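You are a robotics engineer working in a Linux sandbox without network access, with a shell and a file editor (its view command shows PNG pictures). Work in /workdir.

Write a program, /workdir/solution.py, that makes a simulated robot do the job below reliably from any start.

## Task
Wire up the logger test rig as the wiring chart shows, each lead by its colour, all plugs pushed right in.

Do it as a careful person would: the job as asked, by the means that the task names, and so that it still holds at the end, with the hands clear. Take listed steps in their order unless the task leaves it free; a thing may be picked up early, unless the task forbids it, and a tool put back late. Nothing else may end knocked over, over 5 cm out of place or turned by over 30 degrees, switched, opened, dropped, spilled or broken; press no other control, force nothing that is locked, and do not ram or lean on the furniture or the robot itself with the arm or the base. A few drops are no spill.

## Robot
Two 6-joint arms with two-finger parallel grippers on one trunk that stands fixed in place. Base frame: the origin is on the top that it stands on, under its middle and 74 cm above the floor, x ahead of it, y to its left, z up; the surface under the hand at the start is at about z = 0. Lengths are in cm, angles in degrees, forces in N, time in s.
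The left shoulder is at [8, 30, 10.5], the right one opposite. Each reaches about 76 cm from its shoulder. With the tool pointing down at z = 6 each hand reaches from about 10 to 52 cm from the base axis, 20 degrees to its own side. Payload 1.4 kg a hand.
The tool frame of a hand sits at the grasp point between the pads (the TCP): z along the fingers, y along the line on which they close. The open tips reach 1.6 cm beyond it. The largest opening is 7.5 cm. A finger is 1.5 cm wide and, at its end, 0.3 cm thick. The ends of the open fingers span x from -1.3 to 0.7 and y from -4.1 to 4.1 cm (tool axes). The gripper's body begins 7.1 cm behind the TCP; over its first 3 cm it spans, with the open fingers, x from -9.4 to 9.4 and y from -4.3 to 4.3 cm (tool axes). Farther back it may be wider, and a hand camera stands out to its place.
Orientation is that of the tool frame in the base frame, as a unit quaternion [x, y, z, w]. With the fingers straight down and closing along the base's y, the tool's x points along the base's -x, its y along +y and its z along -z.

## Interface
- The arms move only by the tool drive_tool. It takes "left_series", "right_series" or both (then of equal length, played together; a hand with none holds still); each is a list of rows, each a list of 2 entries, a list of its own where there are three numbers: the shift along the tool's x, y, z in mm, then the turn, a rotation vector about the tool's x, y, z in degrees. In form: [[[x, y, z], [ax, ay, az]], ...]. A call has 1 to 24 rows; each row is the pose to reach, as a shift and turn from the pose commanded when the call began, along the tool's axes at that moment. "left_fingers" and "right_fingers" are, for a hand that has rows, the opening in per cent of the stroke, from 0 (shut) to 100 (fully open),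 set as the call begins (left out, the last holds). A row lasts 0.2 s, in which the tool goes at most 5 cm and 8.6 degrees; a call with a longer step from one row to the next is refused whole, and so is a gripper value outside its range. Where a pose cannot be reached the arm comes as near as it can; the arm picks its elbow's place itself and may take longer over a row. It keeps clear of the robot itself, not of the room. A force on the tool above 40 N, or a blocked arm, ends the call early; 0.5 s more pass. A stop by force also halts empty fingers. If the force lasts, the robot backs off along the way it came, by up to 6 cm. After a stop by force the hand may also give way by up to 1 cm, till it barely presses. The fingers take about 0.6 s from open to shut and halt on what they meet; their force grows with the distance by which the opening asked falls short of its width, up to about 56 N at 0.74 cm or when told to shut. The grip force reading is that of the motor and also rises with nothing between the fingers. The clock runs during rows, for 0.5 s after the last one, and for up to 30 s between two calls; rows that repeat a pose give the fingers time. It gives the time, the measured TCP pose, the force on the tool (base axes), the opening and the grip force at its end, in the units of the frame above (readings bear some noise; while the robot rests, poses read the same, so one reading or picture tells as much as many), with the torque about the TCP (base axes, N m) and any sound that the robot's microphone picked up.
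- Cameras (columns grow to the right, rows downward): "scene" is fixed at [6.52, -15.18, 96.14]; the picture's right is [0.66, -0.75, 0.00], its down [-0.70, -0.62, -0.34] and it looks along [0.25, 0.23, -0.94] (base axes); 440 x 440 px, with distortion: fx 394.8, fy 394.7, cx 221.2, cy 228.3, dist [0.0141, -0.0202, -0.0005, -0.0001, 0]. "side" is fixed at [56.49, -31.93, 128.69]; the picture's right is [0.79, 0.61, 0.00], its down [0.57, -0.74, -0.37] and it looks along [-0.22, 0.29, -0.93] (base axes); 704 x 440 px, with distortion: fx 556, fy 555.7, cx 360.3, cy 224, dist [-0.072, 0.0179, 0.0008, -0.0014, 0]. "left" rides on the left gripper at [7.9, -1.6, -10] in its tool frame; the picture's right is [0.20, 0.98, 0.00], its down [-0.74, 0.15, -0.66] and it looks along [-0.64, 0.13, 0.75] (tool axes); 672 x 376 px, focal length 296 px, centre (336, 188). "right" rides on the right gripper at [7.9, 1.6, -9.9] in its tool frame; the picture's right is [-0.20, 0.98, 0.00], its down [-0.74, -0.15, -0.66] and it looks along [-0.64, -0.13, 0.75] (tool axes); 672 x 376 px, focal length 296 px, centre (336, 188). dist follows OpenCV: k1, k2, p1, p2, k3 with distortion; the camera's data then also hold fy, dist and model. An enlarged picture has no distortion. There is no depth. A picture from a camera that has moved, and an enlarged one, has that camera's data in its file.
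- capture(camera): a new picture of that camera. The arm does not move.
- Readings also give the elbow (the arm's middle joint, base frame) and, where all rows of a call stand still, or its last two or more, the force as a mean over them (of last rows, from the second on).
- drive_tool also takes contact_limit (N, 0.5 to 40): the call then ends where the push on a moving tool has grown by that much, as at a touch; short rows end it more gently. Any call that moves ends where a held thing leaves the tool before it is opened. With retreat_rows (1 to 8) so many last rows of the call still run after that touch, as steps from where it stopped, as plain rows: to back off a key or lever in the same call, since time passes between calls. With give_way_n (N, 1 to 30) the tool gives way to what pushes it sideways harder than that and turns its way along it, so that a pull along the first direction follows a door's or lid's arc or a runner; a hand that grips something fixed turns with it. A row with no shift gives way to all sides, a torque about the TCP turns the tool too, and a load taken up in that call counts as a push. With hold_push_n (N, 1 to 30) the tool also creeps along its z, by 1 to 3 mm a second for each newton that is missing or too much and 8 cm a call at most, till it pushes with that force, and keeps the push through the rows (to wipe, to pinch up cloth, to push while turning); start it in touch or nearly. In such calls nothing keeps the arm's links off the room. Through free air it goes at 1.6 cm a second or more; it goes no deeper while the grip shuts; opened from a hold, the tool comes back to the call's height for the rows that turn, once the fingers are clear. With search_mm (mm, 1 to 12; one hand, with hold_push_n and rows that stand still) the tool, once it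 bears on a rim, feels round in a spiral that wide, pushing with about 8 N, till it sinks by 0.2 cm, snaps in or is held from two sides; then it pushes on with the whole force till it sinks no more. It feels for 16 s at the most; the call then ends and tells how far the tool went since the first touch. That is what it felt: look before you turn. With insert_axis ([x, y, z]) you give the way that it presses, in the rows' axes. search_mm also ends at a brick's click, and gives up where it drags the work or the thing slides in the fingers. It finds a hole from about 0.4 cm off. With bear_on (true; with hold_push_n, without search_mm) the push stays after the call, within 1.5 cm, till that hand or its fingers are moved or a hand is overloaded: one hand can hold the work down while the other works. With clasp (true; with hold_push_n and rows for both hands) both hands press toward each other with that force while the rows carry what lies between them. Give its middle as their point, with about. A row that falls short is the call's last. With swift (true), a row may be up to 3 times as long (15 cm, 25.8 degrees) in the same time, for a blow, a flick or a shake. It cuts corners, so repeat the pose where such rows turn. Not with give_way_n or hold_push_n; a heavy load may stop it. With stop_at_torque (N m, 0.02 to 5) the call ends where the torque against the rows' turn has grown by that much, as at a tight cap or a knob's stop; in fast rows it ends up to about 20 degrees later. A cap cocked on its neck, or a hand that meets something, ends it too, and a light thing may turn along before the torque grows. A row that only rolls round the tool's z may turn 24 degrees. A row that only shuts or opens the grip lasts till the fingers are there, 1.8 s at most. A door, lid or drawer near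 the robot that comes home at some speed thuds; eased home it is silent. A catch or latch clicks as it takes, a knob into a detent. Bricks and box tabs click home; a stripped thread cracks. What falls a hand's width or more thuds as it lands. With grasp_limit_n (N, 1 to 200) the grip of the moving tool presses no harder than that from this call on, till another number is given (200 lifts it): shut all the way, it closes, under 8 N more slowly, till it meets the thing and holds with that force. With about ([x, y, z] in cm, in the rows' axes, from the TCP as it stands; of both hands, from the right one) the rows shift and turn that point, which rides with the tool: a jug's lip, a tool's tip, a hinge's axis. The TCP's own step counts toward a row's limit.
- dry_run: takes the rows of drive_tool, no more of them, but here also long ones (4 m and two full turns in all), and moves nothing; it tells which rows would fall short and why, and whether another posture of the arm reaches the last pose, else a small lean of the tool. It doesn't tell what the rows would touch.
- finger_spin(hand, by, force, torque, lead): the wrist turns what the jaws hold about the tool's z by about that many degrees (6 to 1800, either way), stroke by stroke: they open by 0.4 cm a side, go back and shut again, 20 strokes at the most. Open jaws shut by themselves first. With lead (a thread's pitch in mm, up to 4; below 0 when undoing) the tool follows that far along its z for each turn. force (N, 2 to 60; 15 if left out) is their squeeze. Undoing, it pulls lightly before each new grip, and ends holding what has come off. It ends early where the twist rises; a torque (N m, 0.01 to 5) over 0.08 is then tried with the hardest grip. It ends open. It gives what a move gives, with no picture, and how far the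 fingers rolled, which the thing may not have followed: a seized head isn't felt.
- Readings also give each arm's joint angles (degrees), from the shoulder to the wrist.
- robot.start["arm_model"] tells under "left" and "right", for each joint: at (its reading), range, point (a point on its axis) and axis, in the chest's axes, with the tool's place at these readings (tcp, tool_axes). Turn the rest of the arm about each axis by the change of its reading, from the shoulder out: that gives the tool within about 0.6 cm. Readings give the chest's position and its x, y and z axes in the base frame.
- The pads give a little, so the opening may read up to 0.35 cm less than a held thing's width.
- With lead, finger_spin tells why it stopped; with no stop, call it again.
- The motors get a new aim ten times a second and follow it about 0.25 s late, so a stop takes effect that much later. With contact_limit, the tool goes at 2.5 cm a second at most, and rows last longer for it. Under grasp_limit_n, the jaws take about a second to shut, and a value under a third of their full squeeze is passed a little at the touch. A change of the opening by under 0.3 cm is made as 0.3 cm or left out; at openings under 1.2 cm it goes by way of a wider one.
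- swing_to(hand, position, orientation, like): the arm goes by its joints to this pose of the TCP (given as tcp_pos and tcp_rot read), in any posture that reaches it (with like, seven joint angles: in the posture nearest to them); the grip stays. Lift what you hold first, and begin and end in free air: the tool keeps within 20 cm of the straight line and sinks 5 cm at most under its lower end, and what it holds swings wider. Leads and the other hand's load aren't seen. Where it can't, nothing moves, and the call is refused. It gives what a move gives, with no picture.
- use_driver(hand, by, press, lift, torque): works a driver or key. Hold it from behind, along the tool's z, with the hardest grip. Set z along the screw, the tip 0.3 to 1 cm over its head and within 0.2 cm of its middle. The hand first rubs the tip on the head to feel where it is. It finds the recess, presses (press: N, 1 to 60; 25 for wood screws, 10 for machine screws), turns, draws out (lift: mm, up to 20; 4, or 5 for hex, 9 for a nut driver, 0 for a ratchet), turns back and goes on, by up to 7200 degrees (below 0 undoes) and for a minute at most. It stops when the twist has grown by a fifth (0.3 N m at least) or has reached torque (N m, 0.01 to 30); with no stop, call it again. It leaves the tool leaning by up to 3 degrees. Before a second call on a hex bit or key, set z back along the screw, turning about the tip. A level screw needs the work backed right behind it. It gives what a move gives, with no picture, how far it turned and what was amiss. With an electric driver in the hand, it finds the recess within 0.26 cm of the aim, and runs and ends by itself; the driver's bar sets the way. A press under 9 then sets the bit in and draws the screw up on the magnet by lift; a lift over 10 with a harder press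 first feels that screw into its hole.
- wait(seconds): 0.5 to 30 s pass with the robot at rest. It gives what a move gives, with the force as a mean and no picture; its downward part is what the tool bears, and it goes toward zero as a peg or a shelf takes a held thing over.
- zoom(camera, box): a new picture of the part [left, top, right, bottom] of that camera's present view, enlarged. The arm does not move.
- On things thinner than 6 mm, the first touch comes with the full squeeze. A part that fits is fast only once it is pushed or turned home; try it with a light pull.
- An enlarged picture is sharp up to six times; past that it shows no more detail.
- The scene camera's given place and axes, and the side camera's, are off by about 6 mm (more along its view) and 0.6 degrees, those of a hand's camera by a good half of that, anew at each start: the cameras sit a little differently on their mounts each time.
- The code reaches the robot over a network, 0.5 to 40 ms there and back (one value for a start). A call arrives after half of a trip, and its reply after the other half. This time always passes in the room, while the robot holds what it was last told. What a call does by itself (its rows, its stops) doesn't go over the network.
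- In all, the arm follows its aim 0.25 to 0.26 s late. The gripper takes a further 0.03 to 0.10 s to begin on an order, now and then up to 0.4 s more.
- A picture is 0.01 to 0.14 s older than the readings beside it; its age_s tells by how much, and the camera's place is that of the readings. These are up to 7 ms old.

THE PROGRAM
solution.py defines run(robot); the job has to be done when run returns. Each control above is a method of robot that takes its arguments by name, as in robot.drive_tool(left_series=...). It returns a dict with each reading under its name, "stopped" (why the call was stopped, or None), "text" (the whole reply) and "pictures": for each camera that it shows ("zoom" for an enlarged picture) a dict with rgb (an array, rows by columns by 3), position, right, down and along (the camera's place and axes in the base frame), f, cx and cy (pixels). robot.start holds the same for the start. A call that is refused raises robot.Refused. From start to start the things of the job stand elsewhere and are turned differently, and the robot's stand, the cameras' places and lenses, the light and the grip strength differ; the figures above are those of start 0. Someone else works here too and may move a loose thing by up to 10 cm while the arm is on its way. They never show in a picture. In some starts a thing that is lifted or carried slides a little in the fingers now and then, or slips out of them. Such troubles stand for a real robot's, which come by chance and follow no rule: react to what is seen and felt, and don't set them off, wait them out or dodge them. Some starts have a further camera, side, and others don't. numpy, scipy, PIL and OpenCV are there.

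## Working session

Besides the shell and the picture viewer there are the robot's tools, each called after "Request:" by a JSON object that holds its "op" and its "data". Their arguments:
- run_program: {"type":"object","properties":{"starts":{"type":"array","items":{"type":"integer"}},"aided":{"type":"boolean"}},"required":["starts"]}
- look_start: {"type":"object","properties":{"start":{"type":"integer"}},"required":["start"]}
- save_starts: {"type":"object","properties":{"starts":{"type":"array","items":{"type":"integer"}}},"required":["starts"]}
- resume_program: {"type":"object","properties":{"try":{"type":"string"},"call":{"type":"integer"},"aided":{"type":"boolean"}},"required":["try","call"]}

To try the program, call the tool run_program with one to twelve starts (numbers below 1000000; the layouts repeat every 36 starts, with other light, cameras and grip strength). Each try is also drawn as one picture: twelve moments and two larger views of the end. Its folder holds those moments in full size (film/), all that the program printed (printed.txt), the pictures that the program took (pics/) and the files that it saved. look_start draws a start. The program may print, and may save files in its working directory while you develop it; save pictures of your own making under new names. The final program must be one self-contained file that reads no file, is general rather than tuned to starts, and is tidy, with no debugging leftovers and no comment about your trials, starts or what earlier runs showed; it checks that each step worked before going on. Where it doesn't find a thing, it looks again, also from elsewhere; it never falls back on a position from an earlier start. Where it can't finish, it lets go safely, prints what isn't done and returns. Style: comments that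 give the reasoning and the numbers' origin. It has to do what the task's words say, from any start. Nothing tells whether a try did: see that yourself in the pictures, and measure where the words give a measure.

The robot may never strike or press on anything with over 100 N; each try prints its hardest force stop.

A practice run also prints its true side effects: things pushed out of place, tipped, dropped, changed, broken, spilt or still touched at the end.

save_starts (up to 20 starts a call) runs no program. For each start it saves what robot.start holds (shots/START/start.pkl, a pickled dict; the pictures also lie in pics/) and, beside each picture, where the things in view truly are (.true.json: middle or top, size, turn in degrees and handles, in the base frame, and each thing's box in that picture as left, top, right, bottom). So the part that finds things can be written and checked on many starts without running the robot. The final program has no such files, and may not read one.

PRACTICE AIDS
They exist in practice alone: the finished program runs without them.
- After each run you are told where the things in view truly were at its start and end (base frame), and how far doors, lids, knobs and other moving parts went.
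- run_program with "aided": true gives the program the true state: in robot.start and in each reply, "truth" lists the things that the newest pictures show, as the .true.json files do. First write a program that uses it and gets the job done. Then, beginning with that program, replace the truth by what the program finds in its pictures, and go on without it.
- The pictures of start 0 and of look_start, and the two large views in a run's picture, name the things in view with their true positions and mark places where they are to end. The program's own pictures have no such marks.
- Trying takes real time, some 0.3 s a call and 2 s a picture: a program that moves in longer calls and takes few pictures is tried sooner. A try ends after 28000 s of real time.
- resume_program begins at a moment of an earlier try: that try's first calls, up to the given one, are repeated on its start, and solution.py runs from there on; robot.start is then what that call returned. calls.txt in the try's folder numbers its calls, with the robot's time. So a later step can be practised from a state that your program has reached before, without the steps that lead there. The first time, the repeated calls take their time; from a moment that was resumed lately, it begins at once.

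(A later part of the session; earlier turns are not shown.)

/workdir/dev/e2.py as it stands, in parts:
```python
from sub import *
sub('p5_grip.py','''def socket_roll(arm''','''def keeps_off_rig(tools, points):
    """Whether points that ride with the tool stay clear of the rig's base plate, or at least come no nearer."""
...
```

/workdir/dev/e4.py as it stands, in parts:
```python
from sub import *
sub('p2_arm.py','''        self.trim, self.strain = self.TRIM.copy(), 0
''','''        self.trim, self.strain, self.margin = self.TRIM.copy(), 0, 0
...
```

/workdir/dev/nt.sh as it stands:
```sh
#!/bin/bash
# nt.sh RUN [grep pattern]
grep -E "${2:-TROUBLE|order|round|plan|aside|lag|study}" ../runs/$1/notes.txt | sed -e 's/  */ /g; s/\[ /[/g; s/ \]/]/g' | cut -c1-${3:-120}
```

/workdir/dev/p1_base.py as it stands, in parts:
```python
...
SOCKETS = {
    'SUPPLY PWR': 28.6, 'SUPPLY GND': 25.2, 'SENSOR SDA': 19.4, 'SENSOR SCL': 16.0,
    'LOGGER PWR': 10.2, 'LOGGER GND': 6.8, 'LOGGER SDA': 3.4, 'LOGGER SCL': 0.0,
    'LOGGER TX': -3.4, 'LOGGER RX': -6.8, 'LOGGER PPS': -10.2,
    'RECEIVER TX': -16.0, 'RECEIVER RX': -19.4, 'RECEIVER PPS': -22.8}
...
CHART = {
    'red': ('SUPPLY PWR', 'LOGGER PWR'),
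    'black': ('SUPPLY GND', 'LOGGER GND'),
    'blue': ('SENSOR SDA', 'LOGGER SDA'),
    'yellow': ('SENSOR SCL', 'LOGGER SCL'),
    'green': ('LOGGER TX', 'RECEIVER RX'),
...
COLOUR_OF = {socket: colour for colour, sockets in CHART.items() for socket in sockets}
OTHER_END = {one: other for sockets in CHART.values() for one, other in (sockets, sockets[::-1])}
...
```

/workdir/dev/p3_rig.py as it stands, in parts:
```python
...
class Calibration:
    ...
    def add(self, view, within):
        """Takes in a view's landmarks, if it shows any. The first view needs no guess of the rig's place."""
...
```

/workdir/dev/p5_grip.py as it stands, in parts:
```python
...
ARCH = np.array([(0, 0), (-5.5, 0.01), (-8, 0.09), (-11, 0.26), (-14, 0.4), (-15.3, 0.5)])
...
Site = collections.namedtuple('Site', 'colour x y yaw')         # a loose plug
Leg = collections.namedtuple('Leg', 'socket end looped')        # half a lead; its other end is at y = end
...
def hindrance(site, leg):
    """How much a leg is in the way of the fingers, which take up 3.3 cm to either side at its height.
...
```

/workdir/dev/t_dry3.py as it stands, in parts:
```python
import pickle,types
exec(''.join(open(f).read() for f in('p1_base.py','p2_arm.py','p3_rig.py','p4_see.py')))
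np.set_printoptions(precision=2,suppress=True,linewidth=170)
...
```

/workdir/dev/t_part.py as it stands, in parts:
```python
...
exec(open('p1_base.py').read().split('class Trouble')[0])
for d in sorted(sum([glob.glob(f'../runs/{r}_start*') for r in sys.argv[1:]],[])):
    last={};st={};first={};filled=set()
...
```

```bash
cd /workdir/dev; python3 L.py 029_start43 3 0.8 247,628,631,632,644,646; awk '$1>240 && $1<650' ../runs/029_start43/notes.txt | grep -E "find|plan|study|aside" | sed -e 's/  */ /g' | cut -c1-140; ls ../runs/029_start43
```

```text
248 find white [(1.5, [-4.0, -23.0]), (1.17, [-4.5, -53.4]), (1.12, [-3.0, -51.6]), (1.06, [-2.8, -46.4])]
252 find black [(1.44, [-4.3, -0.8]), (1.42, [-5.2, -4.9])]
264 study black [-5.55 -0.6 0.58] -9.50 0.02 0.88 1.00
264 plan LOGGER GND left plugging [35. 1.8 0. 16. 2.6] 0 cost 0.45 0.65
302 find black [(1.4, [-5.2, -4.8])]
305 find red [(1.56, [-12.3, 16.0]), (1.41, [-13.3, 12.3])]
317 study red [-13.48 16.38 0.59] -14.37 0.02 0.93 1.00
317 plan SUPPLY PWR left plugging [35. 1.8 0. -8. 2.6] 0 cost 0.10 0.50
360 find red [(1.55, [-13.6, 11.8])]
363 find red [(1.55, [-13.6, 11.9])]
375 study red [-14.19 12.98 0.57] -63.05 0.01 0.90 1.00
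375 plan LOGGER PWR left plugging [35. 1.8 0. 0. 2.6] -2 cost 0.00 0.00
417 find yellow [(1.49, [-3.3, 10.8]), (1.48, [-1.4, 5.8]), (1.12, [-5.6, 6.7]), (0.78, [-9.3, 6.9])]
429 study yellow [-4.37 10.12 0.59] 34.94 0.03 0.91 1.00
429 plan SENSOR SCL left cable [ 35. 4. 22. -24. 2.8] 0 cost 2.40 4.62
441 aside [-8.87 10.12 0.6 ] 34.94 1.21
450 find black [(1.4, [-5.2, -4.7])]
462 study black [-6.4 -4.43 0.59] -14.24 0.02 0.92 1.00
462 plan SUPPLY GND left plugging [35. 1.8 0. -8. 2.6] -2 cost 0.10 0.11
512 find green [(1.33, [-13.2, -19.1]), (1.16, [-17.0, -53.6]), (1.14, [-12.9, -20.4]), (1.0, [-17.6, -19.0])]
524 study green [-14.48 -18.98 0.62] -3.55 0.01 0.89 1.00
524 plan RECEIVER RX right plugging [ 35. 2.1 0. -16. 2.05] 0 cost 2.02 2.91
573 find green [(1.55, [-6.9, -27.1]), (1.1, [-17.0, -53.4]), (1.01, [-22.3, -53.5]), (0.96, [-20.8, -44.4])]
576 find green [(1.55, [-6.9, -27.1]), (0.96, [-17.1, -40.3]), (0.87, [-1.8, -19.1])]
588 study green [ -7.89 -26.29 0.61] -37.95 0.01 0.91 1.00
588 plan LOGGER TX right plugging [35. 1.8 0. 0. 2.6] 0 cost 0.00 0.00
632 find white [(1.33, [-4.5, -53.5]), (1.16, [-2.9, -51.7]), (1.05, [-2.2, -42.1]), (1.02, [-2.8, -46.4])]
644 study white [ -4.81 -53.76 2.54] -29.25 -0.56 0.35 0.05
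647 find white [(1.02, [6.1, -49.2]), (1.01, [-2.9, -50.7]), (0.97, [-9.9, -39.7]), (0.92, [11.9, -62.2])]
calls.txt
film
film.png
log.pkl
notes.txt
pics
printed.txt
solution.py
```

View /workdir/dev/v/a.png

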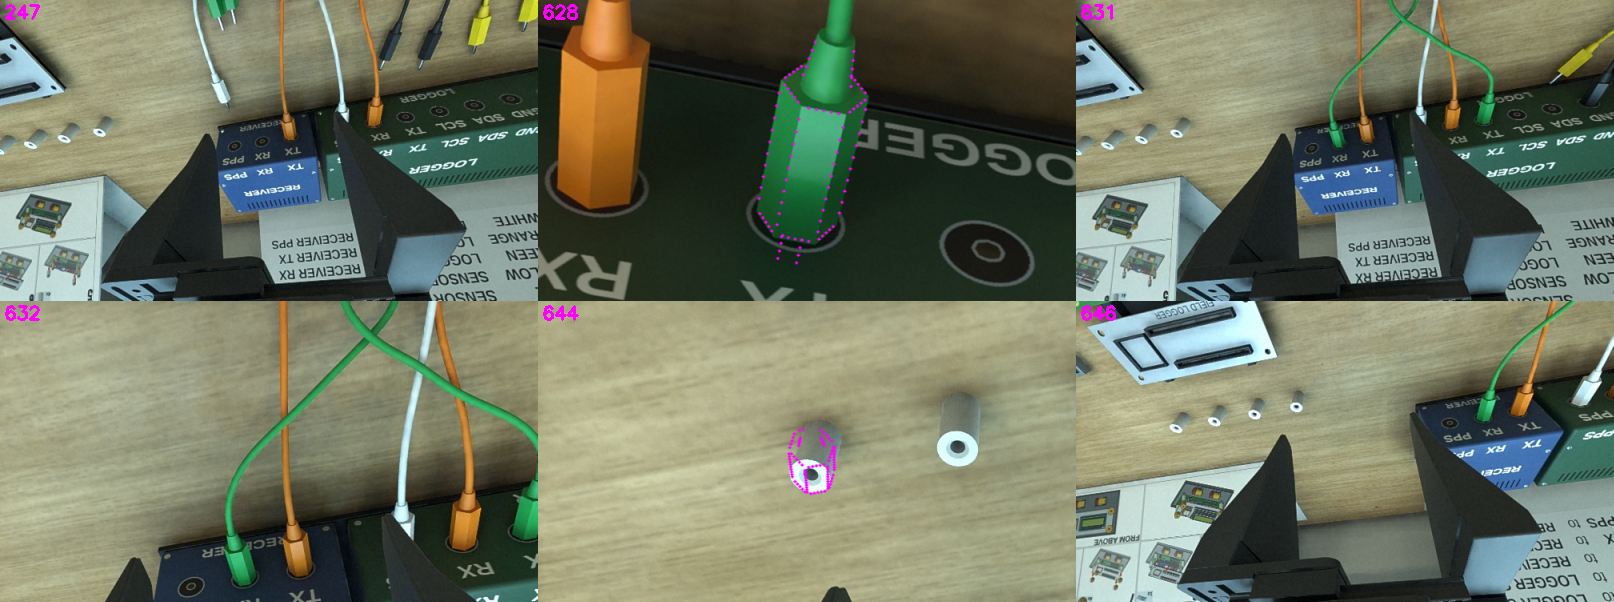

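```bash
cd /workdir/dev; python3 L.py 029_start43 3 0.8 511,517,523,572,575,578,581,584,587; ls ../runs/029_start43/film
```

```text
00_0s.png
01_53s.png
02_99s.png
03_200s.png
04_311s.png
05_482s.png
06_659s.png
07_810s.png
08_998s.png
09_1362s.png
10_1678s.png
11_2015s.png
```

View /workdir/dev/v/a.png

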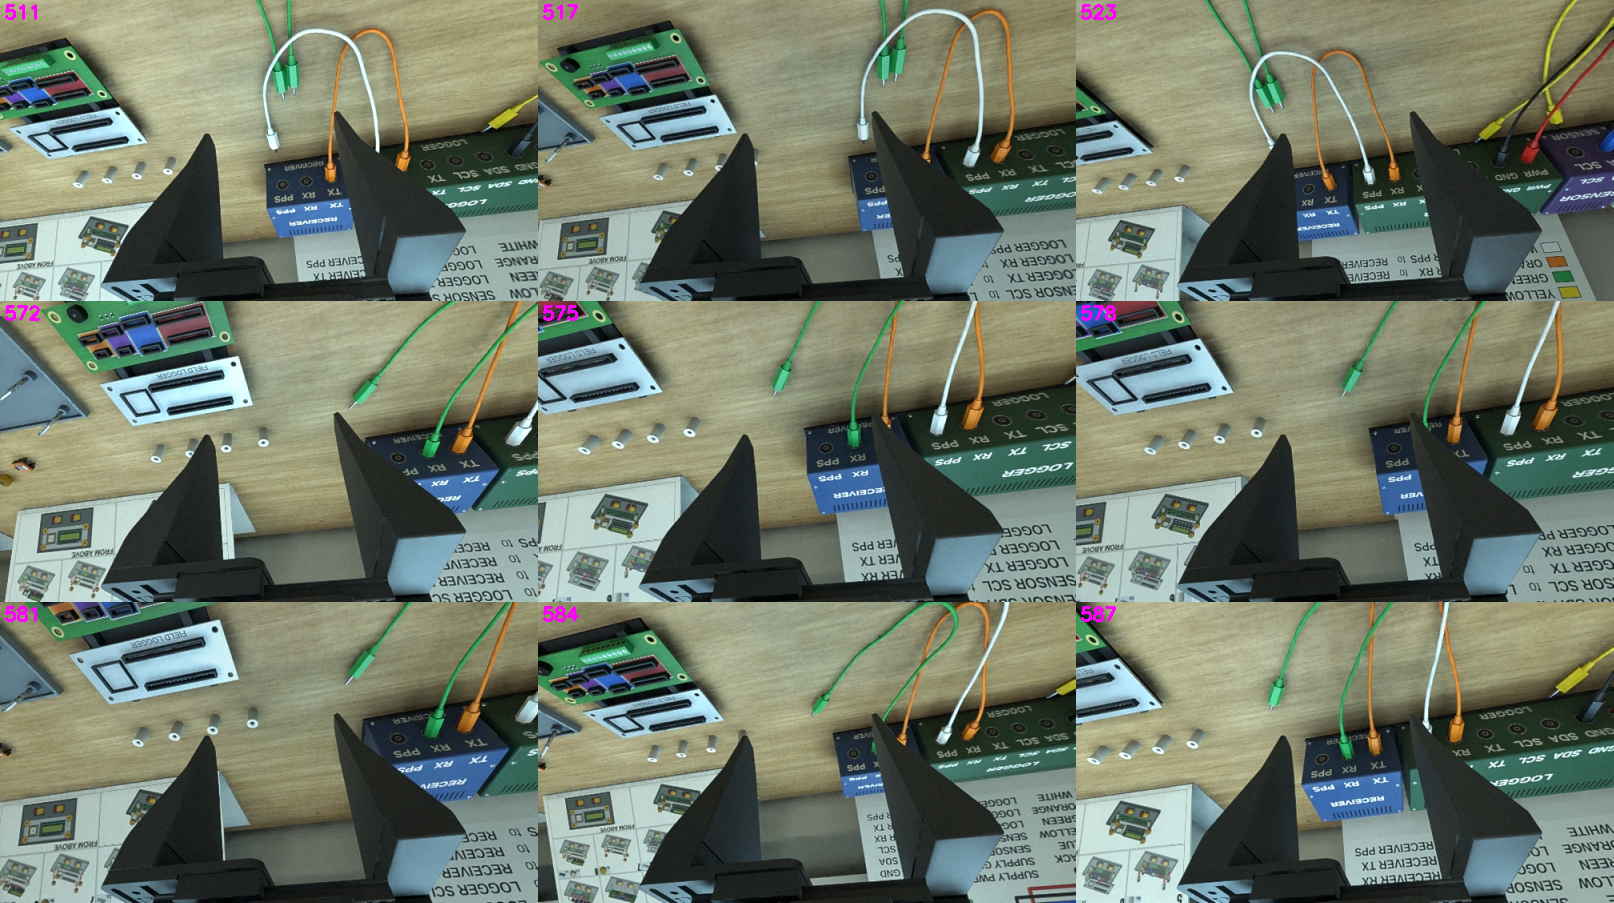

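View /workdir/runs/029_start43/film.png

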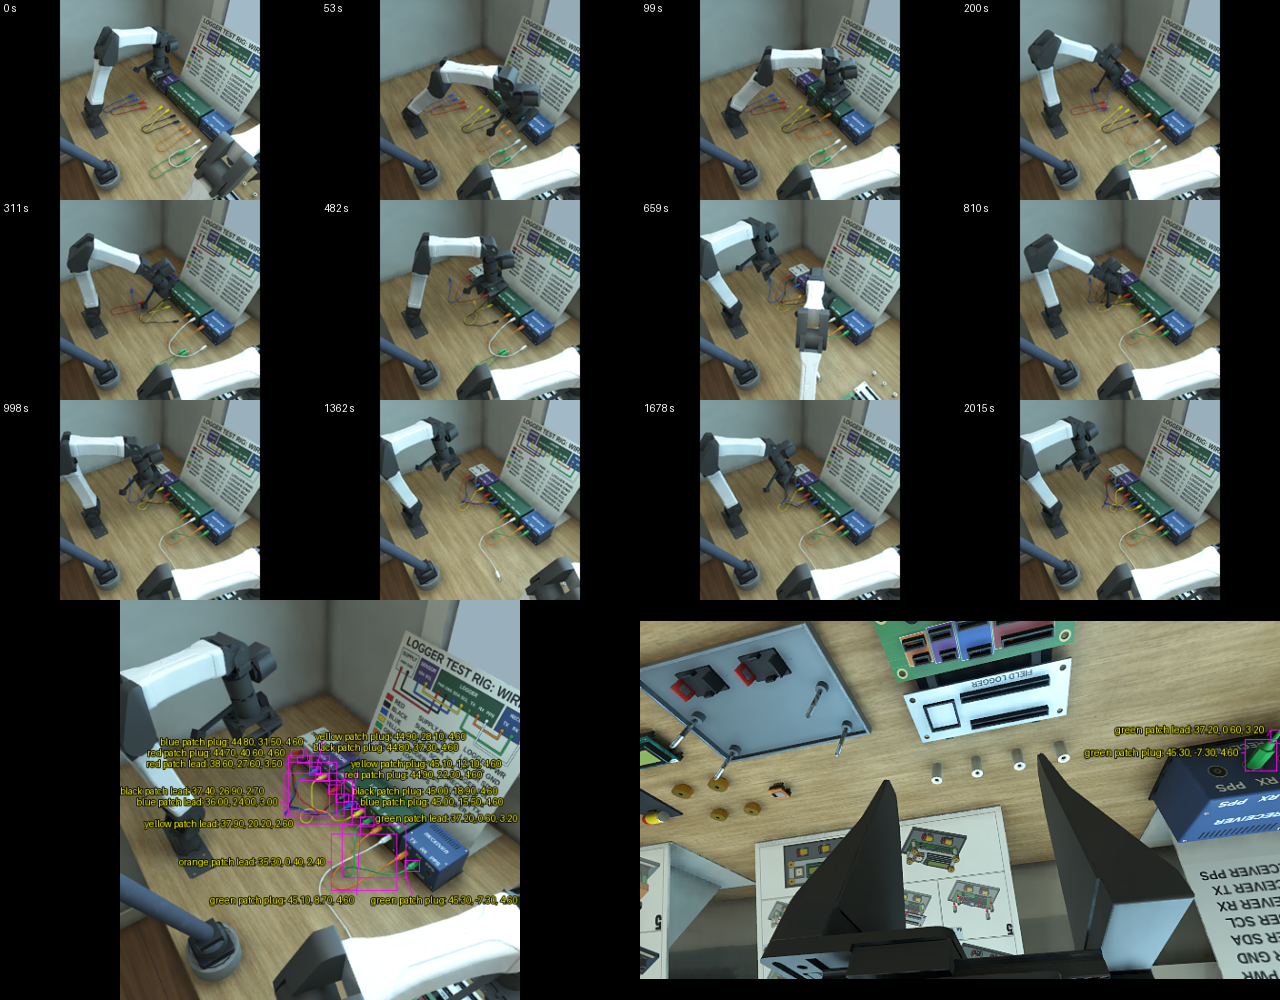

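```bash
cd /workdir/dev; ./nt.sh 029_start43 "yellow|SCL|aside|lag|round" 130 | awk '$1>780' | head -80
```

```text
786 find yellow [(1.53, [-2.2, 15.3]), (1.35, [-1.3, 6.1]), (1.17, [-5.3, 12.8]), (1.11, [-7.8, 10.7])]
798 study yellow [-3.34 14.61 0.63] 32.18 0.02 0.94 1.00
798 plan SENSOR SCL left plugging [35. 1.8 0. -16. 2.6] -2 cost 0.30 1.52
826 tap SENSOR SCL [0.36 -0.07 0.11] [0.16 0.11 -0.55 0.2 -0.02 0.08]
835 inspect SENSOR SCL 1.30 0.79 1.00
838 find yellow [(1.5, [-2.2, 7.9]), (0.96, [-9.4, 15.1]), (0.94, [-1.6, 16.7])]
841 find yellow [(1.51, [-2.2, 7.9]), (0.88, [-2.1, 16.7]), (0.75, [-6.1, 16.0])]
853 study yellow [-3.18 8.72 0.6] -41.92 0.01 0.81 1.00
853 plan LOGGER SCL left cable [35. 6.2 0. -12. 1.4] 2 cost 3.78 6.23
863 aside [-4.68 1.22 0.6] 0.00 1.59
866 lag 1.57 [-8.14 7.97 2.4]
867 lag 2.59 [-8.74 5.78 2.4]
867 TROUBLE yellow a lead has caught
873 find yellow [(1.38, [-1.7, 7.6]), (0.91, [-2.1, 16.6]), (0.84, [-9.7, 14.7]), (0.82, [-3.3, 9.7])]
885 study yellow [-2.65 8.42 0.59] -40.81 0.02 0.70 1.00
885 plan LOGGER SCL left cable [35. 7.5 0. -24. 1.4] 2 cost 4.92 5.29
894 aside [-4.15 2.42 0.6] 0.00 1.60
898 lag 1.89 [-9.41 6.82 2.42]
899 lag 3.18 [-10.07 4.77 2.42]
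899 TROUBLE yellow a lead has caught
905 find yellow [(1.41, [-1.7, 7.4]), (0.92, [-11.0, 15.2]), (0.91, [-2.0, 16.7]), (0.78, [-3.0, 9.3])]
917 study yellow [-2.71 8.25 0.59] -42.98 0.02 0.78 1.00
917 plan LOGGER SCL left cable [35. 6.2 0. 0. 1.4] 2 cost 4.28 5.01
925 aside [-4.21 2.25 0.6] 0.00 1.39
927 lag 0.95 [-7.31 9.32 2.32]
928 lag 1.85 [-8.01 6.92 2.32]
929 lag 3.31 [-8.72 4.52 2.32]
929 TROUBLE yellow a lead has caught
935 find yellow [(1.42, [-1.6, 7.7]), (1.12, [-1.2, 16.8]), (0.99, [-5.1, 11.1]), (0.78, [-8.6, 12.9])]
947 study yellow [-2.57 8.49 0.6] -39.36 0.02 0.77 1.00
947 plan LOGGER SCL left cable [35. 6.2 0. 0. 2.05] 2 cost 6.15 5.44
955 aside [-4.07 2.49 0.6] 0.00 1.55
958 lag 1.65 [-7.98 7.02 2.32]
959 lag 3.07 [-8.63 4.69 2.32]
959 TROUBLE yellow a lead has caught
965 find yellow [(1.44, [-1.3, 7.9]), (0.97, [-2.1, 16.6]), (0.92, [-11.0, 15.3]), (0.82, [-3.2, 9.2])]
977 study yellow [-2.36 8.67 0.58] -36.94 0.02 0.79 1.00
977 plan LOGGER SCL left cable [20. 7.5 0. -12. 1.4] 2 cost 6.89 5.37
985 aside [-5.36 2.67 0.6] 0.00 1.42
988 lag 0.87 [-8.91 8.47 2.43]
989 lag 2.12 [-9.76 6.54 2.43]
989 TROUBLE yellow a lead has caught
1055 find yellow [(1.42, [-1.2, 8.1]), (1.05, [-6.2, 15.9]), (0.98, [-1.7, 16.5]), (0.87, [-3.4, 9.2])]
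1067 study yellow [-2.2 8.81 0.55] -37.20 0.02 0.78 1.00
1067 plan LOGGER SCL left cable [35. 6.2 0. -12. 1.4] 2 cost 8.82 5.30
1075 aside [-8.2 2.81 0.6] 0.00 2.22
1078 lag 1.41 [-9.14 8.44 2.41]
1079 lag 2.74 [-10.57 6.61 2.41]
1079 TROUBLE yellow a lead has caught
1085 find yellow [(1.41, [-1.3, 7.9]), (1.01, [-1.7, 16.5]), (0.87, [-10.4, 13.2]), (0.83, [-6.1, 15.5])]
1097 study yellow [-2.29 8.75 0.55] -37.32 0.02 0.78 1.00
1097 plan LOGGER SCL left cable [35. 6.2 0. 0. 2.05] 2 cost 9.84 5.31
1106 aside [-6.79 1.25 0.6] 0.00 2.12
1109 lag 1.34 [-8.7 7.53 2.32]
1110 lag 2.81 [-9.8 5.4 2.32]
1110 TROUBLE yellow a lead has caught
1125 inspect SENSOR SCL 1.32 0.74 1.00
1137 inspect LOGGER SCL 1.59 0.37 0.00
1140 inspect LOGGER SCL 1.53 0.33 0.00
1143 inspect LOGGER SCL 1.58 0.37 0.00
1168 round 11
1397 find yellow [(1.44, [-1.4, 8.0]), (1.03, [-2.1, 16.6]), (0.99, [-11.4, 14.9]), (0.84, [-3.3, 9.2])]
1409 study yellow [-2.42 8.79 0.56] -37.33 0.02 0.78 1.00
1409 plan LOGGER SCL left cable [35. 5. 0. 12. 2.05] 2 cost 10.66 5.92
1420 aside [-6.92 1.29 0.6] 0.00 2.01
1422 lag 1.95 [-6.8 8.98 2.42]
1423 lag 3.69 [-7.83 6.99 2.42]
1423 TROUBLE yellow a lead has caught
1429 find yellow [(1.4, [-1.2, 8.3]), (0.98, [-1.7, 16.5]), (0.95, [-3.8, 11.0]), (0.87, [-10.8, 15.1])]
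1441 study yellow [-2.14 9.09 0.59] -39.64 0.02 0.82 1.00
1441 plan LOGGER SCL left cable [35. 5. 0. -12. 1.4] 4 cost 11.94 5.79
1454 aside [-6.64 1.59 0.6] 0.00 2.60
1456 lag 1.13 [-6.25 9.79 2.41]
1457 lag 2.82 [-7.36 7.79 2.41]
1457 TROUBLE yellow a lead has caught
1463 find yellow [(1.3, [-1.1, 7.7]), (1.15, [-1.8, 16.8]), (0.93, [-5.5, 11.1]), (0.81, [-6.2, 15.6])]
1475 study yellow [-2.05 8.61 0.57] -42.45 0.02 0.79 0.96
1475 plan LOGGER SCL left cable [35. 7.5 0. -12. 2.05] 2 cost 13.62 5.09
1486 aside [-6.55 1.11 0.6] 0.00 2.28
1490 lag 1.25 [-9.98 7.11 2.39]
```

```bash
cd /workdir/dev; python3 L.py 029_start43 3 0.8 416,425,844,849,850,881
```

```text
(no output)
```

View /workdir/dev/v/a.png

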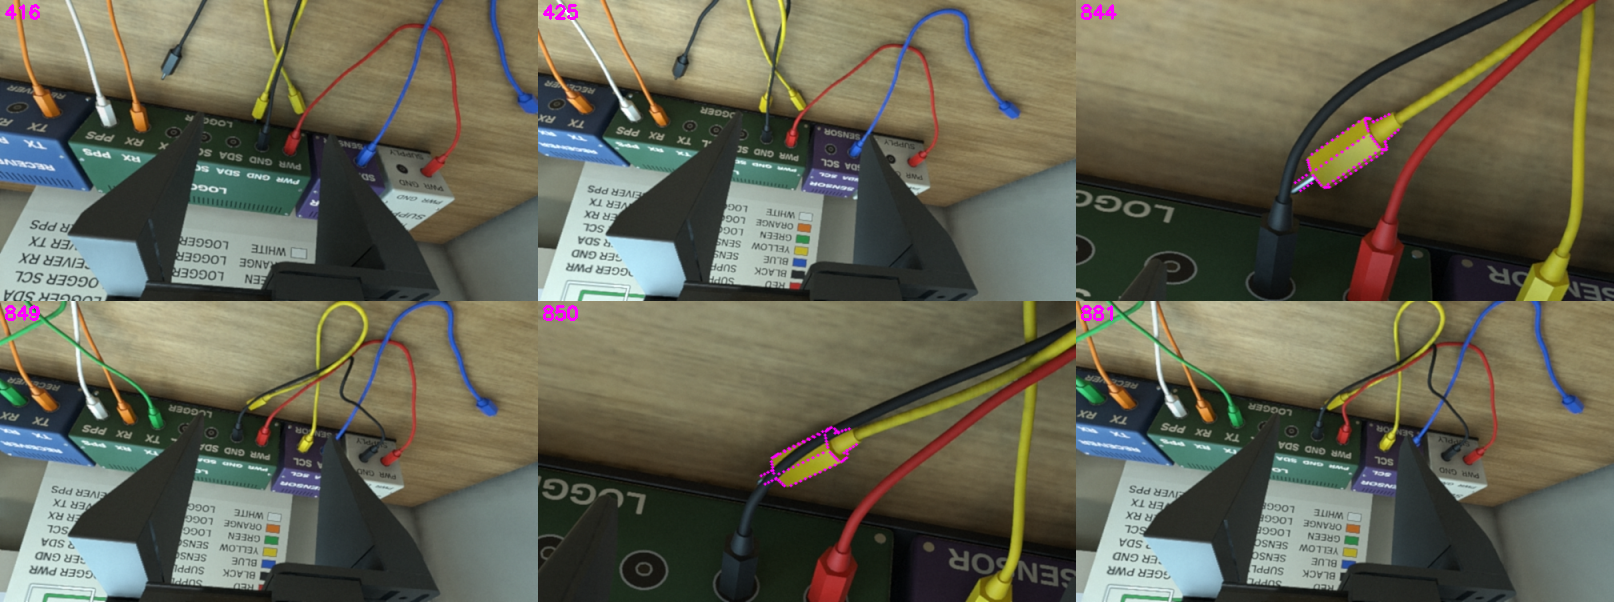

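```bash
cd /workdir/dev; ./nt.sh 029_start43 "plan|TROUBLE y|aside|round|tap" 130 | awk '$1>1480' | head -30; echo; ./nt.sh 029_start53 "plan|TROUBLE|aside|round|tap|study|lag" 130 | awk '$1>640' | head -90
```

```text
1486 aside [-6.55 1.11 0.6] 0.00 2.28
1491 TROUBLE yellow a lead has caught
1509 plan LOGGER SCL left cable [35. 5. -22. 24. 2.15] 4 cost 14.76 4.82
1513 TROUBLE yellow the plug has moved
1530 plan LOGGER SCL left cable [35. 7.5 0. -24. 1.4] 4 cost 15.99 5.09
1538 aside [-6.68 0.83 0.6] 0.00 2.15
1543 TROUBLE yellow a lead has caught
1561 plan LOGGER SCL left cable [20. 6.2 45. -24. 3.46] 4 cost 16.96 5.38
1573 TROUBLE yellow the fingers did not close on the plug alone
1590 plan LOGGER SCL left cable [20. 6.2 0. -24. 2.05] -4 cost 7.37 7.22
1601 aside [-5.58 12.24 0.6] 6.28 3.08
1622 plan LOGGER SCL left plugging [42. 2.1 0. -8. 2.6] 4 cost 1.66 4.30
1626 TROUBLE yellow the plug has moved
1643 plan LOGGER SCL left plugging [42. 2.1 0. -16. 2.05] 4 cost 3.17 5.53
1658 TROUBLE yellow the fingers did not close on the plug alone
1675 plan LOGGER SCL left cable [20. 5. 22. -12. 2.15] 2 cost 8.85 7.35
1683 aside [-6.45 11.94 0.6] 0.00 2.08
1744 round 10
2000 plan LOGGER SCL left plugging [35. 2.1 0. 8. 2.05] 2 cost 1.22 3.05
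2030 tap LOGGER SCL [0.28 -0.01 0.08] 0
2088 round 13

658 study yellow [-5.9 17.34 0.57] -1.81 0.02 0.88 1.00
658 plan SENSOR SCL left plugging [42. 2.1 0. 16. 2.6] 0 cost 1.85 2.61
671 lag 1.61 [-16.54 20.51 9.36]
686 tap SENSOR SCL [0.36 0.09 0.1] 0
713 study yellow [-6.07 13.28 0.57] 1.88 0.02 0.84 1.00
713 plan LOGGER SCL left plugging [35. 1.8 0. -8. 2.05] -2 cost 1.45 1.68
735 lag 0.73 [-8.56 6.19 8.8]
736 lag 1.49 [-7.32 4.09 8.8]
737 lag 2.53 [-6.08 1.99 8.81]
737 TROUBLE yellow a lead has caught
756 study yellow [-5.7 12.9 0.58] -3.16 0.02 0.93 1.00
756 plan LOGGER SCL left plugging [35. 2.1 0. 0. 2.05] -2 cost 0.95 1.87
774 lag 1.24 [-7.31 4.31 8.73]
775 lag 2.41 [-6.31 2.09 8.74]
775 TROUBLE yellow a lead has caught
793 study yellow [-5.61 12.84 0.58] -2.52 0.02 0.94 1.00
793 plan LOGGER SCL left cable [20. 5. 0. 0. 2.05] -2 cost 1.90 3.20
801 aside [-8.61 14.34 0.6] 0.00 2.53
822 study yellow [-6.75 12.43 0.58] -14.65 0.02 0.91 1.00
822 plan LOGGER SCL left plugging [42. 1.8 0. 0. 2.05] 0 cost 1.95 2.08
841 lag 1.38 [-7.23 3.85 8.65]
842 lag 2.53 [-6.25 1.86 8.65]
842 TROUBLE yellow a lead has caught
860 study yellow [-6.59 12.4 0.57] -14.30 0.02 0.89 1.00
860 plan LOGGER SCL left body [35. 2.2 0. 0. 2.6] -2 cost 2.54 3.14
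867 aside [-11.09 4.9 0.6] 0.00 2.15
870 lag 1.27 [-10.06 8.82 2.31]
871 lag 3.11 [-11.2 6.87 2.31]
871 TROUBLE yellow a lead has caught
889 study yellow [-6.47 12.32 0.58] -12.63 0.02 0.92 1.00
889 plan LOGGER SCL left plugging [35. 2.1 0. 8. 2.05] 0 cost 2.80 3.47
908 lag 1.47 [-7.18 3.74 8.74]
909 lag 2.56 [-6.23 1.81 8.75]
909 TROUBLE yellow a lead has caught
927 study yellow [-6.3 12.36 0.6] -11.17 0.02 0.92 1.00
927 plan LOGGER SCL left cable [20. 4. 0. 12. 1.4] 0 cost 3.46 4.08
936 aside [-10.8 4.86 0.6] 0.00 2.41
939 lag 1.11 [-11.11 8.58 2.43]
940 lag 2.83 [-12.23 6.58 2.43]
940 TROUBLE yellow a lead has caught
958 study yellow [-6.38 12.27 0.59] -8.52 0.02 0.94 1.00
958 plan LOGGER SCL left plugging [42. 1.8 15. -8. 2.57] 0 cost 3.92 4.17
976 lag 1.48 [-7.48 3.97 8.85]
977 lag 2.55 [-6.38 1.92 8.85]
977 TROUBLE yellow a lead has caught
995 study blue [5.5 34.46 0.64] -2.02 0.02 0.92 1.00
995 plan SENSOR SDA left plugging [35. 1.8 0. -8. 2.6] 0 cost 0.10 0.00
1025 tap SENSOR SDA [0.38 0.08 0.09] 0
1053 study blue [1.9 36.8 0.58] 29.78 0.02 0.90 1.00
1053 plan LOGGER SDA left plugging [35. 1.8 0. -8. 2.6] -2 cost 0.10 0.00
1087 tap LOGGER SDA [0.38 0.08 0.09] 0
1145 round 11
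1167 study yellow [-5.57 12.12 0.6] -0.55 0.02 0.93 1.00
1167 plan LOGGER SCL left plugging [42. 1.8 0. -8. 2.6] 0 cost 3.03 4.25
1185 lag 1.18 [-7.39 4.05 9.]
1186 lag 2.23 [-6.49 1.95 8.91]
1186 TROUBLE yellow a lead has caught
1204 study yellow [-5.43 12.1 0.54] -1.12 0.02 0.90 1.00
1204 plan LOGGER SCL left body [35. 2.2 0. -14. 2.05] -2 cost 3.93 4.99
1213 aside [-8.43 10.6 0.6] -1.12 2.25
1216 lag 1.00 [-9.66 10.96 2.4]
1217 lag 0.97 [-9.66 10.96 1.95]
1234 study yellow [-6.78 10.73 0.59] -10.72 0.02 0.89 1.00
1234 plan LOGGER SCL left plugging [35. 2.1 0. -8. 2.05] -2 cost 0.78 1.30
1238 TROUBLE yellow the plug has moved
1255 study yellow [-6.76 10.71 0.54] -10.97 0.02 0.81 1.00
1255 plan LOGGER SCL left plugging [35. 1.8 0. -16. 2.05] 0 cost 1.62 1.88
1259 TROUBLE yellow the plug has moved
1276 study yellow [-6.77 10.72 0.58] -10.80 0.02 0.90 1.00
1276 plan LOGGER SCL left plugging [35. 2.1 0. -8. 2.05] 0 cost 2.49 2.81
1280 TROUBLE yellow the plug has moved
1297 study yellow [-6.79 10.71 0.59] -10.82 0.02 0.89 1.00
1297 plan LOGGER SCL left plugging [42. 1.8 0. 0. 2.05] 0 cost 3.26 3.42
1316 lag 1.02 [-7.05 4.18 8.66]
1317 lag 2.21 [-6.15 2.03 8.66]
1317 TROUBLE yellow a lead has caught
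1335 study yellow [-6.72 10.63 0.64] -10.86 0.02 0.90 0.93
1335 plan LOGGER SCL left cable [20. 4. 0. -12. 1.4] -6 cost 3.45 4.59
1343 aside [-11.22 3.13 0.6] -5.43 1.77
1346 lag 1.34 [-11.44 7.52 2.43]
1347 lag 3.16 [-12.58 5.58 2.43]
1347 TROUBLE yellow a lead has caught
1365 study yellow [-6.6 10.53 0.59] -10.98 0.02 0.87 0.96
1365 plan LOGGER SCL left plugging [35. 1.8 0. -16. 2.05] -6 cost 4.20 4.71
1396 tap LOGGER SCL [0.33 0.09 0.08] 0
1451 round 12
1513 round 14
```

```bash
cd /workdir/dev; python3 L.py 029_start53 3 0.8 700,709,727,752,1163,1361; ls ../runs/029_start53/film
```

```text
00_0s.png
01_54s.png
02_101s.png
03_161s.png
04_249s.png
05_382s.png
06_529s.png
07_686s.png
08_845s.png
09_1042s.png
10_1284s.png
11_1542s.png
```

View /workdir/dev/v/a.png

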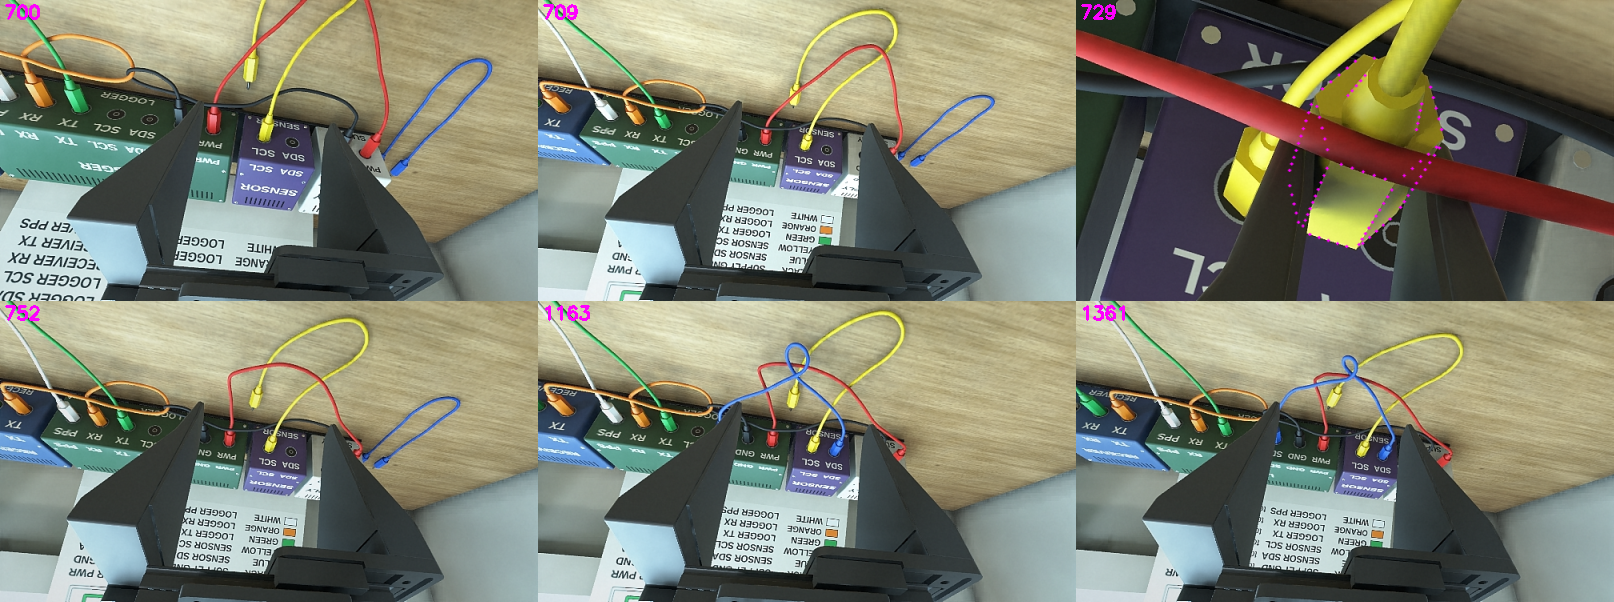

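```bash
cd /workdir/dev; python3 L.py 029_start58 3 0.8 560,566,569,592,622,628; ./nt.sh 029_start58 "plan|TROUBLE|aside|study|way" 130 | awk '$1>400 && $1<680'
```

```text
423 study yellow [-6.01 11.31 0.58] 0.85 0.02 0.89 1.00
423 way 1.90 [0. 0. 0.] [-1.05 -0.46 1.]
423 plan SENSOR SCL left plugging [35. 2.1 0. 16. 2.05] 0 cost 2.25 2.78
431 way 0.80 [-1.41 -1.47 0.] [0.01 -0.43 1.]
435 TROUBLE yellow stopped in row 3 (left hand): the held thing left the tool; the commanded pose is now the measured one
452 study yellow [-6.31 9.09 0.7] -0.68 -0.05 0.93 1.00
452 way 0.02 [0. 0. 0.] [-0.58 0.43 1.]
452 plan SENSOR SCL left plugging [42. 1.8 0. -16. 2.05] 0 cost 1.88 2.62
460 way 0.07 [0. 0. 0.] [-1.06 0.43 1.]
511 study black [-6.27 -2.99 0.59] -40.18 0.01 0.86 1.00
511 way 0.00 [0. 0. 0.] [-0.46 0.39 1.]
511 plan SUPPLY GND left plugging [35. 1.8 0. 0. 2.6] 0 cost 0.00 0.00
518 way 0.00 [0. 0. 0.] [-0.46 0.39 1.]
570 study yellow [-3.61 6.05 0.6] -12.00 0.02 0.84 1.00
570 way 0.39 [0. 0. 0.] [-0.57 0.12 1.]
570 plan LOGGER SCL left cable [35. 6.2 0. -12. 1.4] 0 cost 3.04 6.00
579 aside [-6.61 0.05 0.6] -6.00 1.40
584 TROUBLE yellow a lead has caught
602 study yellow [-3.71 5.55 0.6] -15.73 0.03 0.87 1.00
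602 way 0.00 [0. 0. 0.] [-0.58 0.16 1.]
602 plan LOGGER SCL left cable [20. 7.5 0. 0. 2.05] 0 cost 3.00 4.73
610 aside [-12.71 5.55 0.6] 0.00 1.02
614 TROUBLE yellow a lead has caught
632 study yellow [-3.8 5.27 0.56] -17.29 0.02 0.85 1.00
632 way 0.24 [0. 0. 0.] [0. 0. 1.]
632 plan LOGGER SCL left plugging [42. 2.1 -15. 16. 2.57] 0 cost 3.05 4.47
644 way 0.13 [-1.22 0.76 0.] [-1.12 0.19 1.]
```

View /workdir/dev/v/a.png

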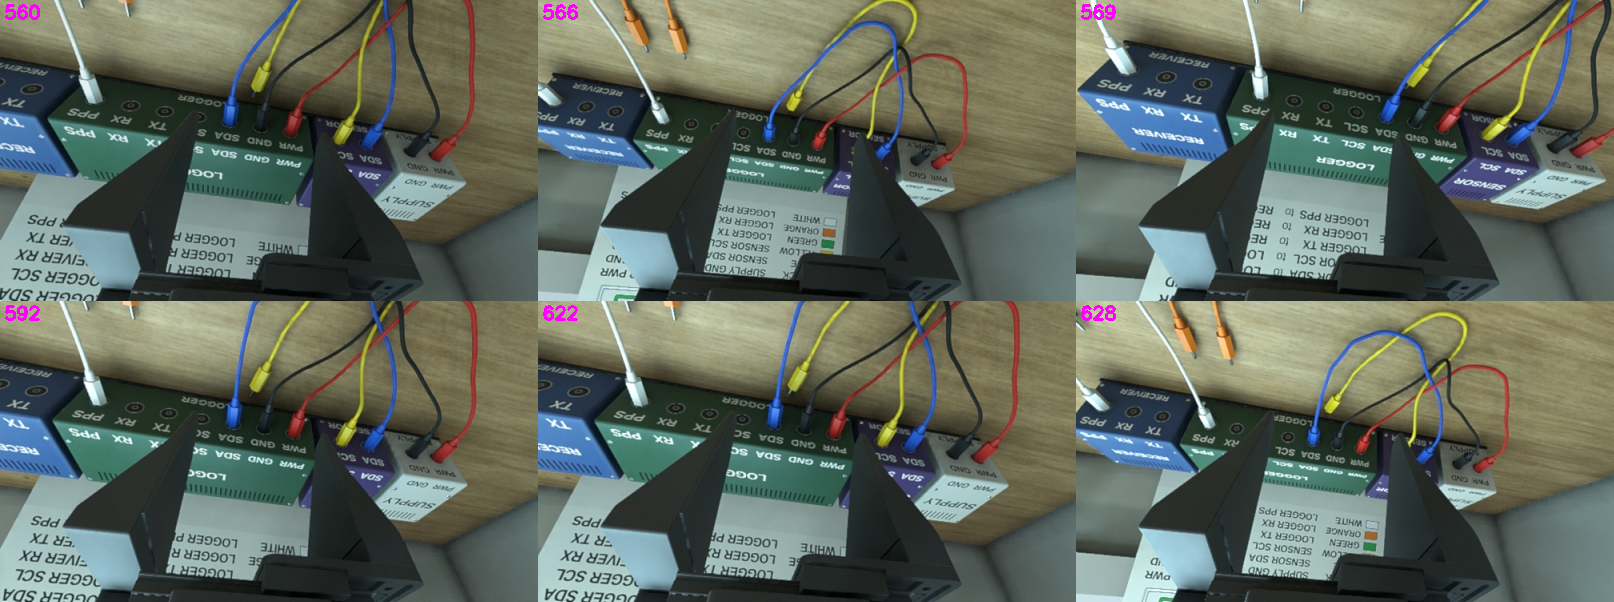

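```bash
cd /workdir/dev; cat > t_enc.py <<'E'
import glob,re,sys
exec(''.join(open(f).read() for f in('p1_base.py','p2_arm.py','p3_rig.py','p4_see.py','p5_grip.py')))
np.set_printoptions(precision=2,suppress=True,linewidth=170)
rows=[]
for d in sorted(sum((glob.glob(f'../runs/{r}_start*') for r in sys.argv[1:]),[])):
    filled=set(); open_={}; last=None
    for l in open(d+'/notes.txt'):
        w=l.replace('[',' ').replace(']',' ').split()
        if len(w)<2: continue
        if w[1]=='study': last=(w[2],float(w[3]),float(w[4]),float(w[6]),int(w[0]))
        if w[1]=='plan':
            s=w[2]+' '+w[3]; c=last[0]
            if c not in open_:
                site=Site(*last[:4])
                wired=[k for k in CHART if set(CHART[k])<=filled]
                legs=[Leg(q,SOCKETS[OTHER_END[q]],False) for q in filled]
                h=sum(hindrance(site,g) for g in legs)
                enc=0; ins=0
                for k in wired:
                    lo,hi=sorted(SOCKETS[q] for q in CHART[k]); u=(site.y-lo)/(hi-lo); u=min(u,1-u)
                    if u>0 and site.x-2>np.interp(u,ARCH[:,1],ARCH[:,0]):
                        ins+=1; enc+=not lo<SOCKETS[s]<hi
                open_[c]=dict(d=d[8:],n=last[4],s=s,site=site,h=h,ins=ins,enc=enc,plans=0,tr=0,second=OTHER_END[s] in filled)
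            open_[c]['plans']+=1; cur=s
        if w[1]=='TROUBLE' and w[2] in open_: open_[w[2]]['tr']+=1
        if w[1]=='push' and 'snap' in l:
            filled.add(cur); r=open_.pop(COLOUR_OF[cur],None)
            if r: rows.append(r)
    for r in open_.values(): r['plans']+=20; rows.append(r)
print(len(rows))
for hl,hh in((0,.3),(.3,2),(2,5),(5,10),(10,99)):
    for name,f in(('free',lambda r:r['ins']==0),('inside',lambda r:r['ins'] and not r['enc']),('cross',lambda r:r['enc'])):
        p=[r['plans'] for r in rows if hl<=r['h']<hh and f(r)]
        if p: print(hl,hh,name,len(p),'extra %.2f'%(np.mean(p)-1),sorted(p)[::-1][:6])
for r in rows:
    if r['plans']>2: print(r['d'],r['n'],r['s'],r['site'][1:],'h %.1f'%r['h'],r['ins'],r['enc'],r['plans'],r['tr'],r['second'])
E
python3 t_enc.py 025 026 027 028 029
```

```text
671
0 0.3 free 407 extra 0.03 [6, 2, 2, 2, 2, 2]
0 0.3 inside 6 extra 0.00 [1, 1, 1, 1, 1, 1]
0 0.3 cross 6 extra 0.00 [1, 1, 1, 1, 1, 1]
0.3 2 free 61 extra 0.08 [3, 2, 2, 2, 1, 1]
0.3 2 inside 9 extra 0.00 [1, 1, 1, 1, 1, 1]
0.3 2 cross 6 extra 0.00 [1, 1, 1, 1, 1, 1]
2 5 free 65 extra 0.09 [3, 3, 2, 2, 1, 1]
2 5 inside 14 extra 0.00 [1, 1, 1, 1, 1, 1]
2 5 cross 17 extra 0.00 [1, 1, 1, 1, 1, 1]
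5 10 free 35 extra 0.77 [21, 2, 2, 2, 2, 2]
5 10 inside 16 extra 0.69 [3, 2, 2, 2, 2, 2]
5 10 cross 18 extra 0.17 [3, 2, 1, 1, 1, 1]
10 99 free 6 extra 0.50 [2, 2, 2, 1, 1, 1]
10 99 inside 2 extra 0.50 [2, 1]
10 99 cross 3 extra 12.00 [18, 16, 5]
026_start18 694 RECEIVER RX (-10.29, -25.29, -66.86) h 0.9 0 0 3 1 False
026_start24 319 LOGGER RX (-6.66, -4.85, 30.55) h 5.1 0 0 21 0 True
027_start27 260 LOGGER PPS (-2.72, -7.42, 19.94) h 9.3 1 0 3 1 True
027_start31 100 RECEIVER PPS (-8.99, -17.82, -6.55) h 3.7 0 0 3 1 False
028_start17 705 LOGGER SCL (-5.93, 13.24, 1.76) h 10.0 2 2 5 4 True
028_start32 535 LOGGER PWR (-10.17, 22.04, -10.73) h 0.0 0 0 6 4 False
029_start43 853 LOGGER SCL (-3.18, 8.72, -41.92) h 12.1 1 1 18 15 True
029_start52 537 RECEIVER PPS (-6.25, -17.65, 1.33) h 4.3 0 0 3 1 False
029_start53 713 LOGGER SCL (-6.07, 13.28, 1.88) h 10.8 2 2 16 13 True
029_start58 570 LOGGER SCL (-3.61, 6.05, -12.0) h 9.7 1 1 3 2 True
```

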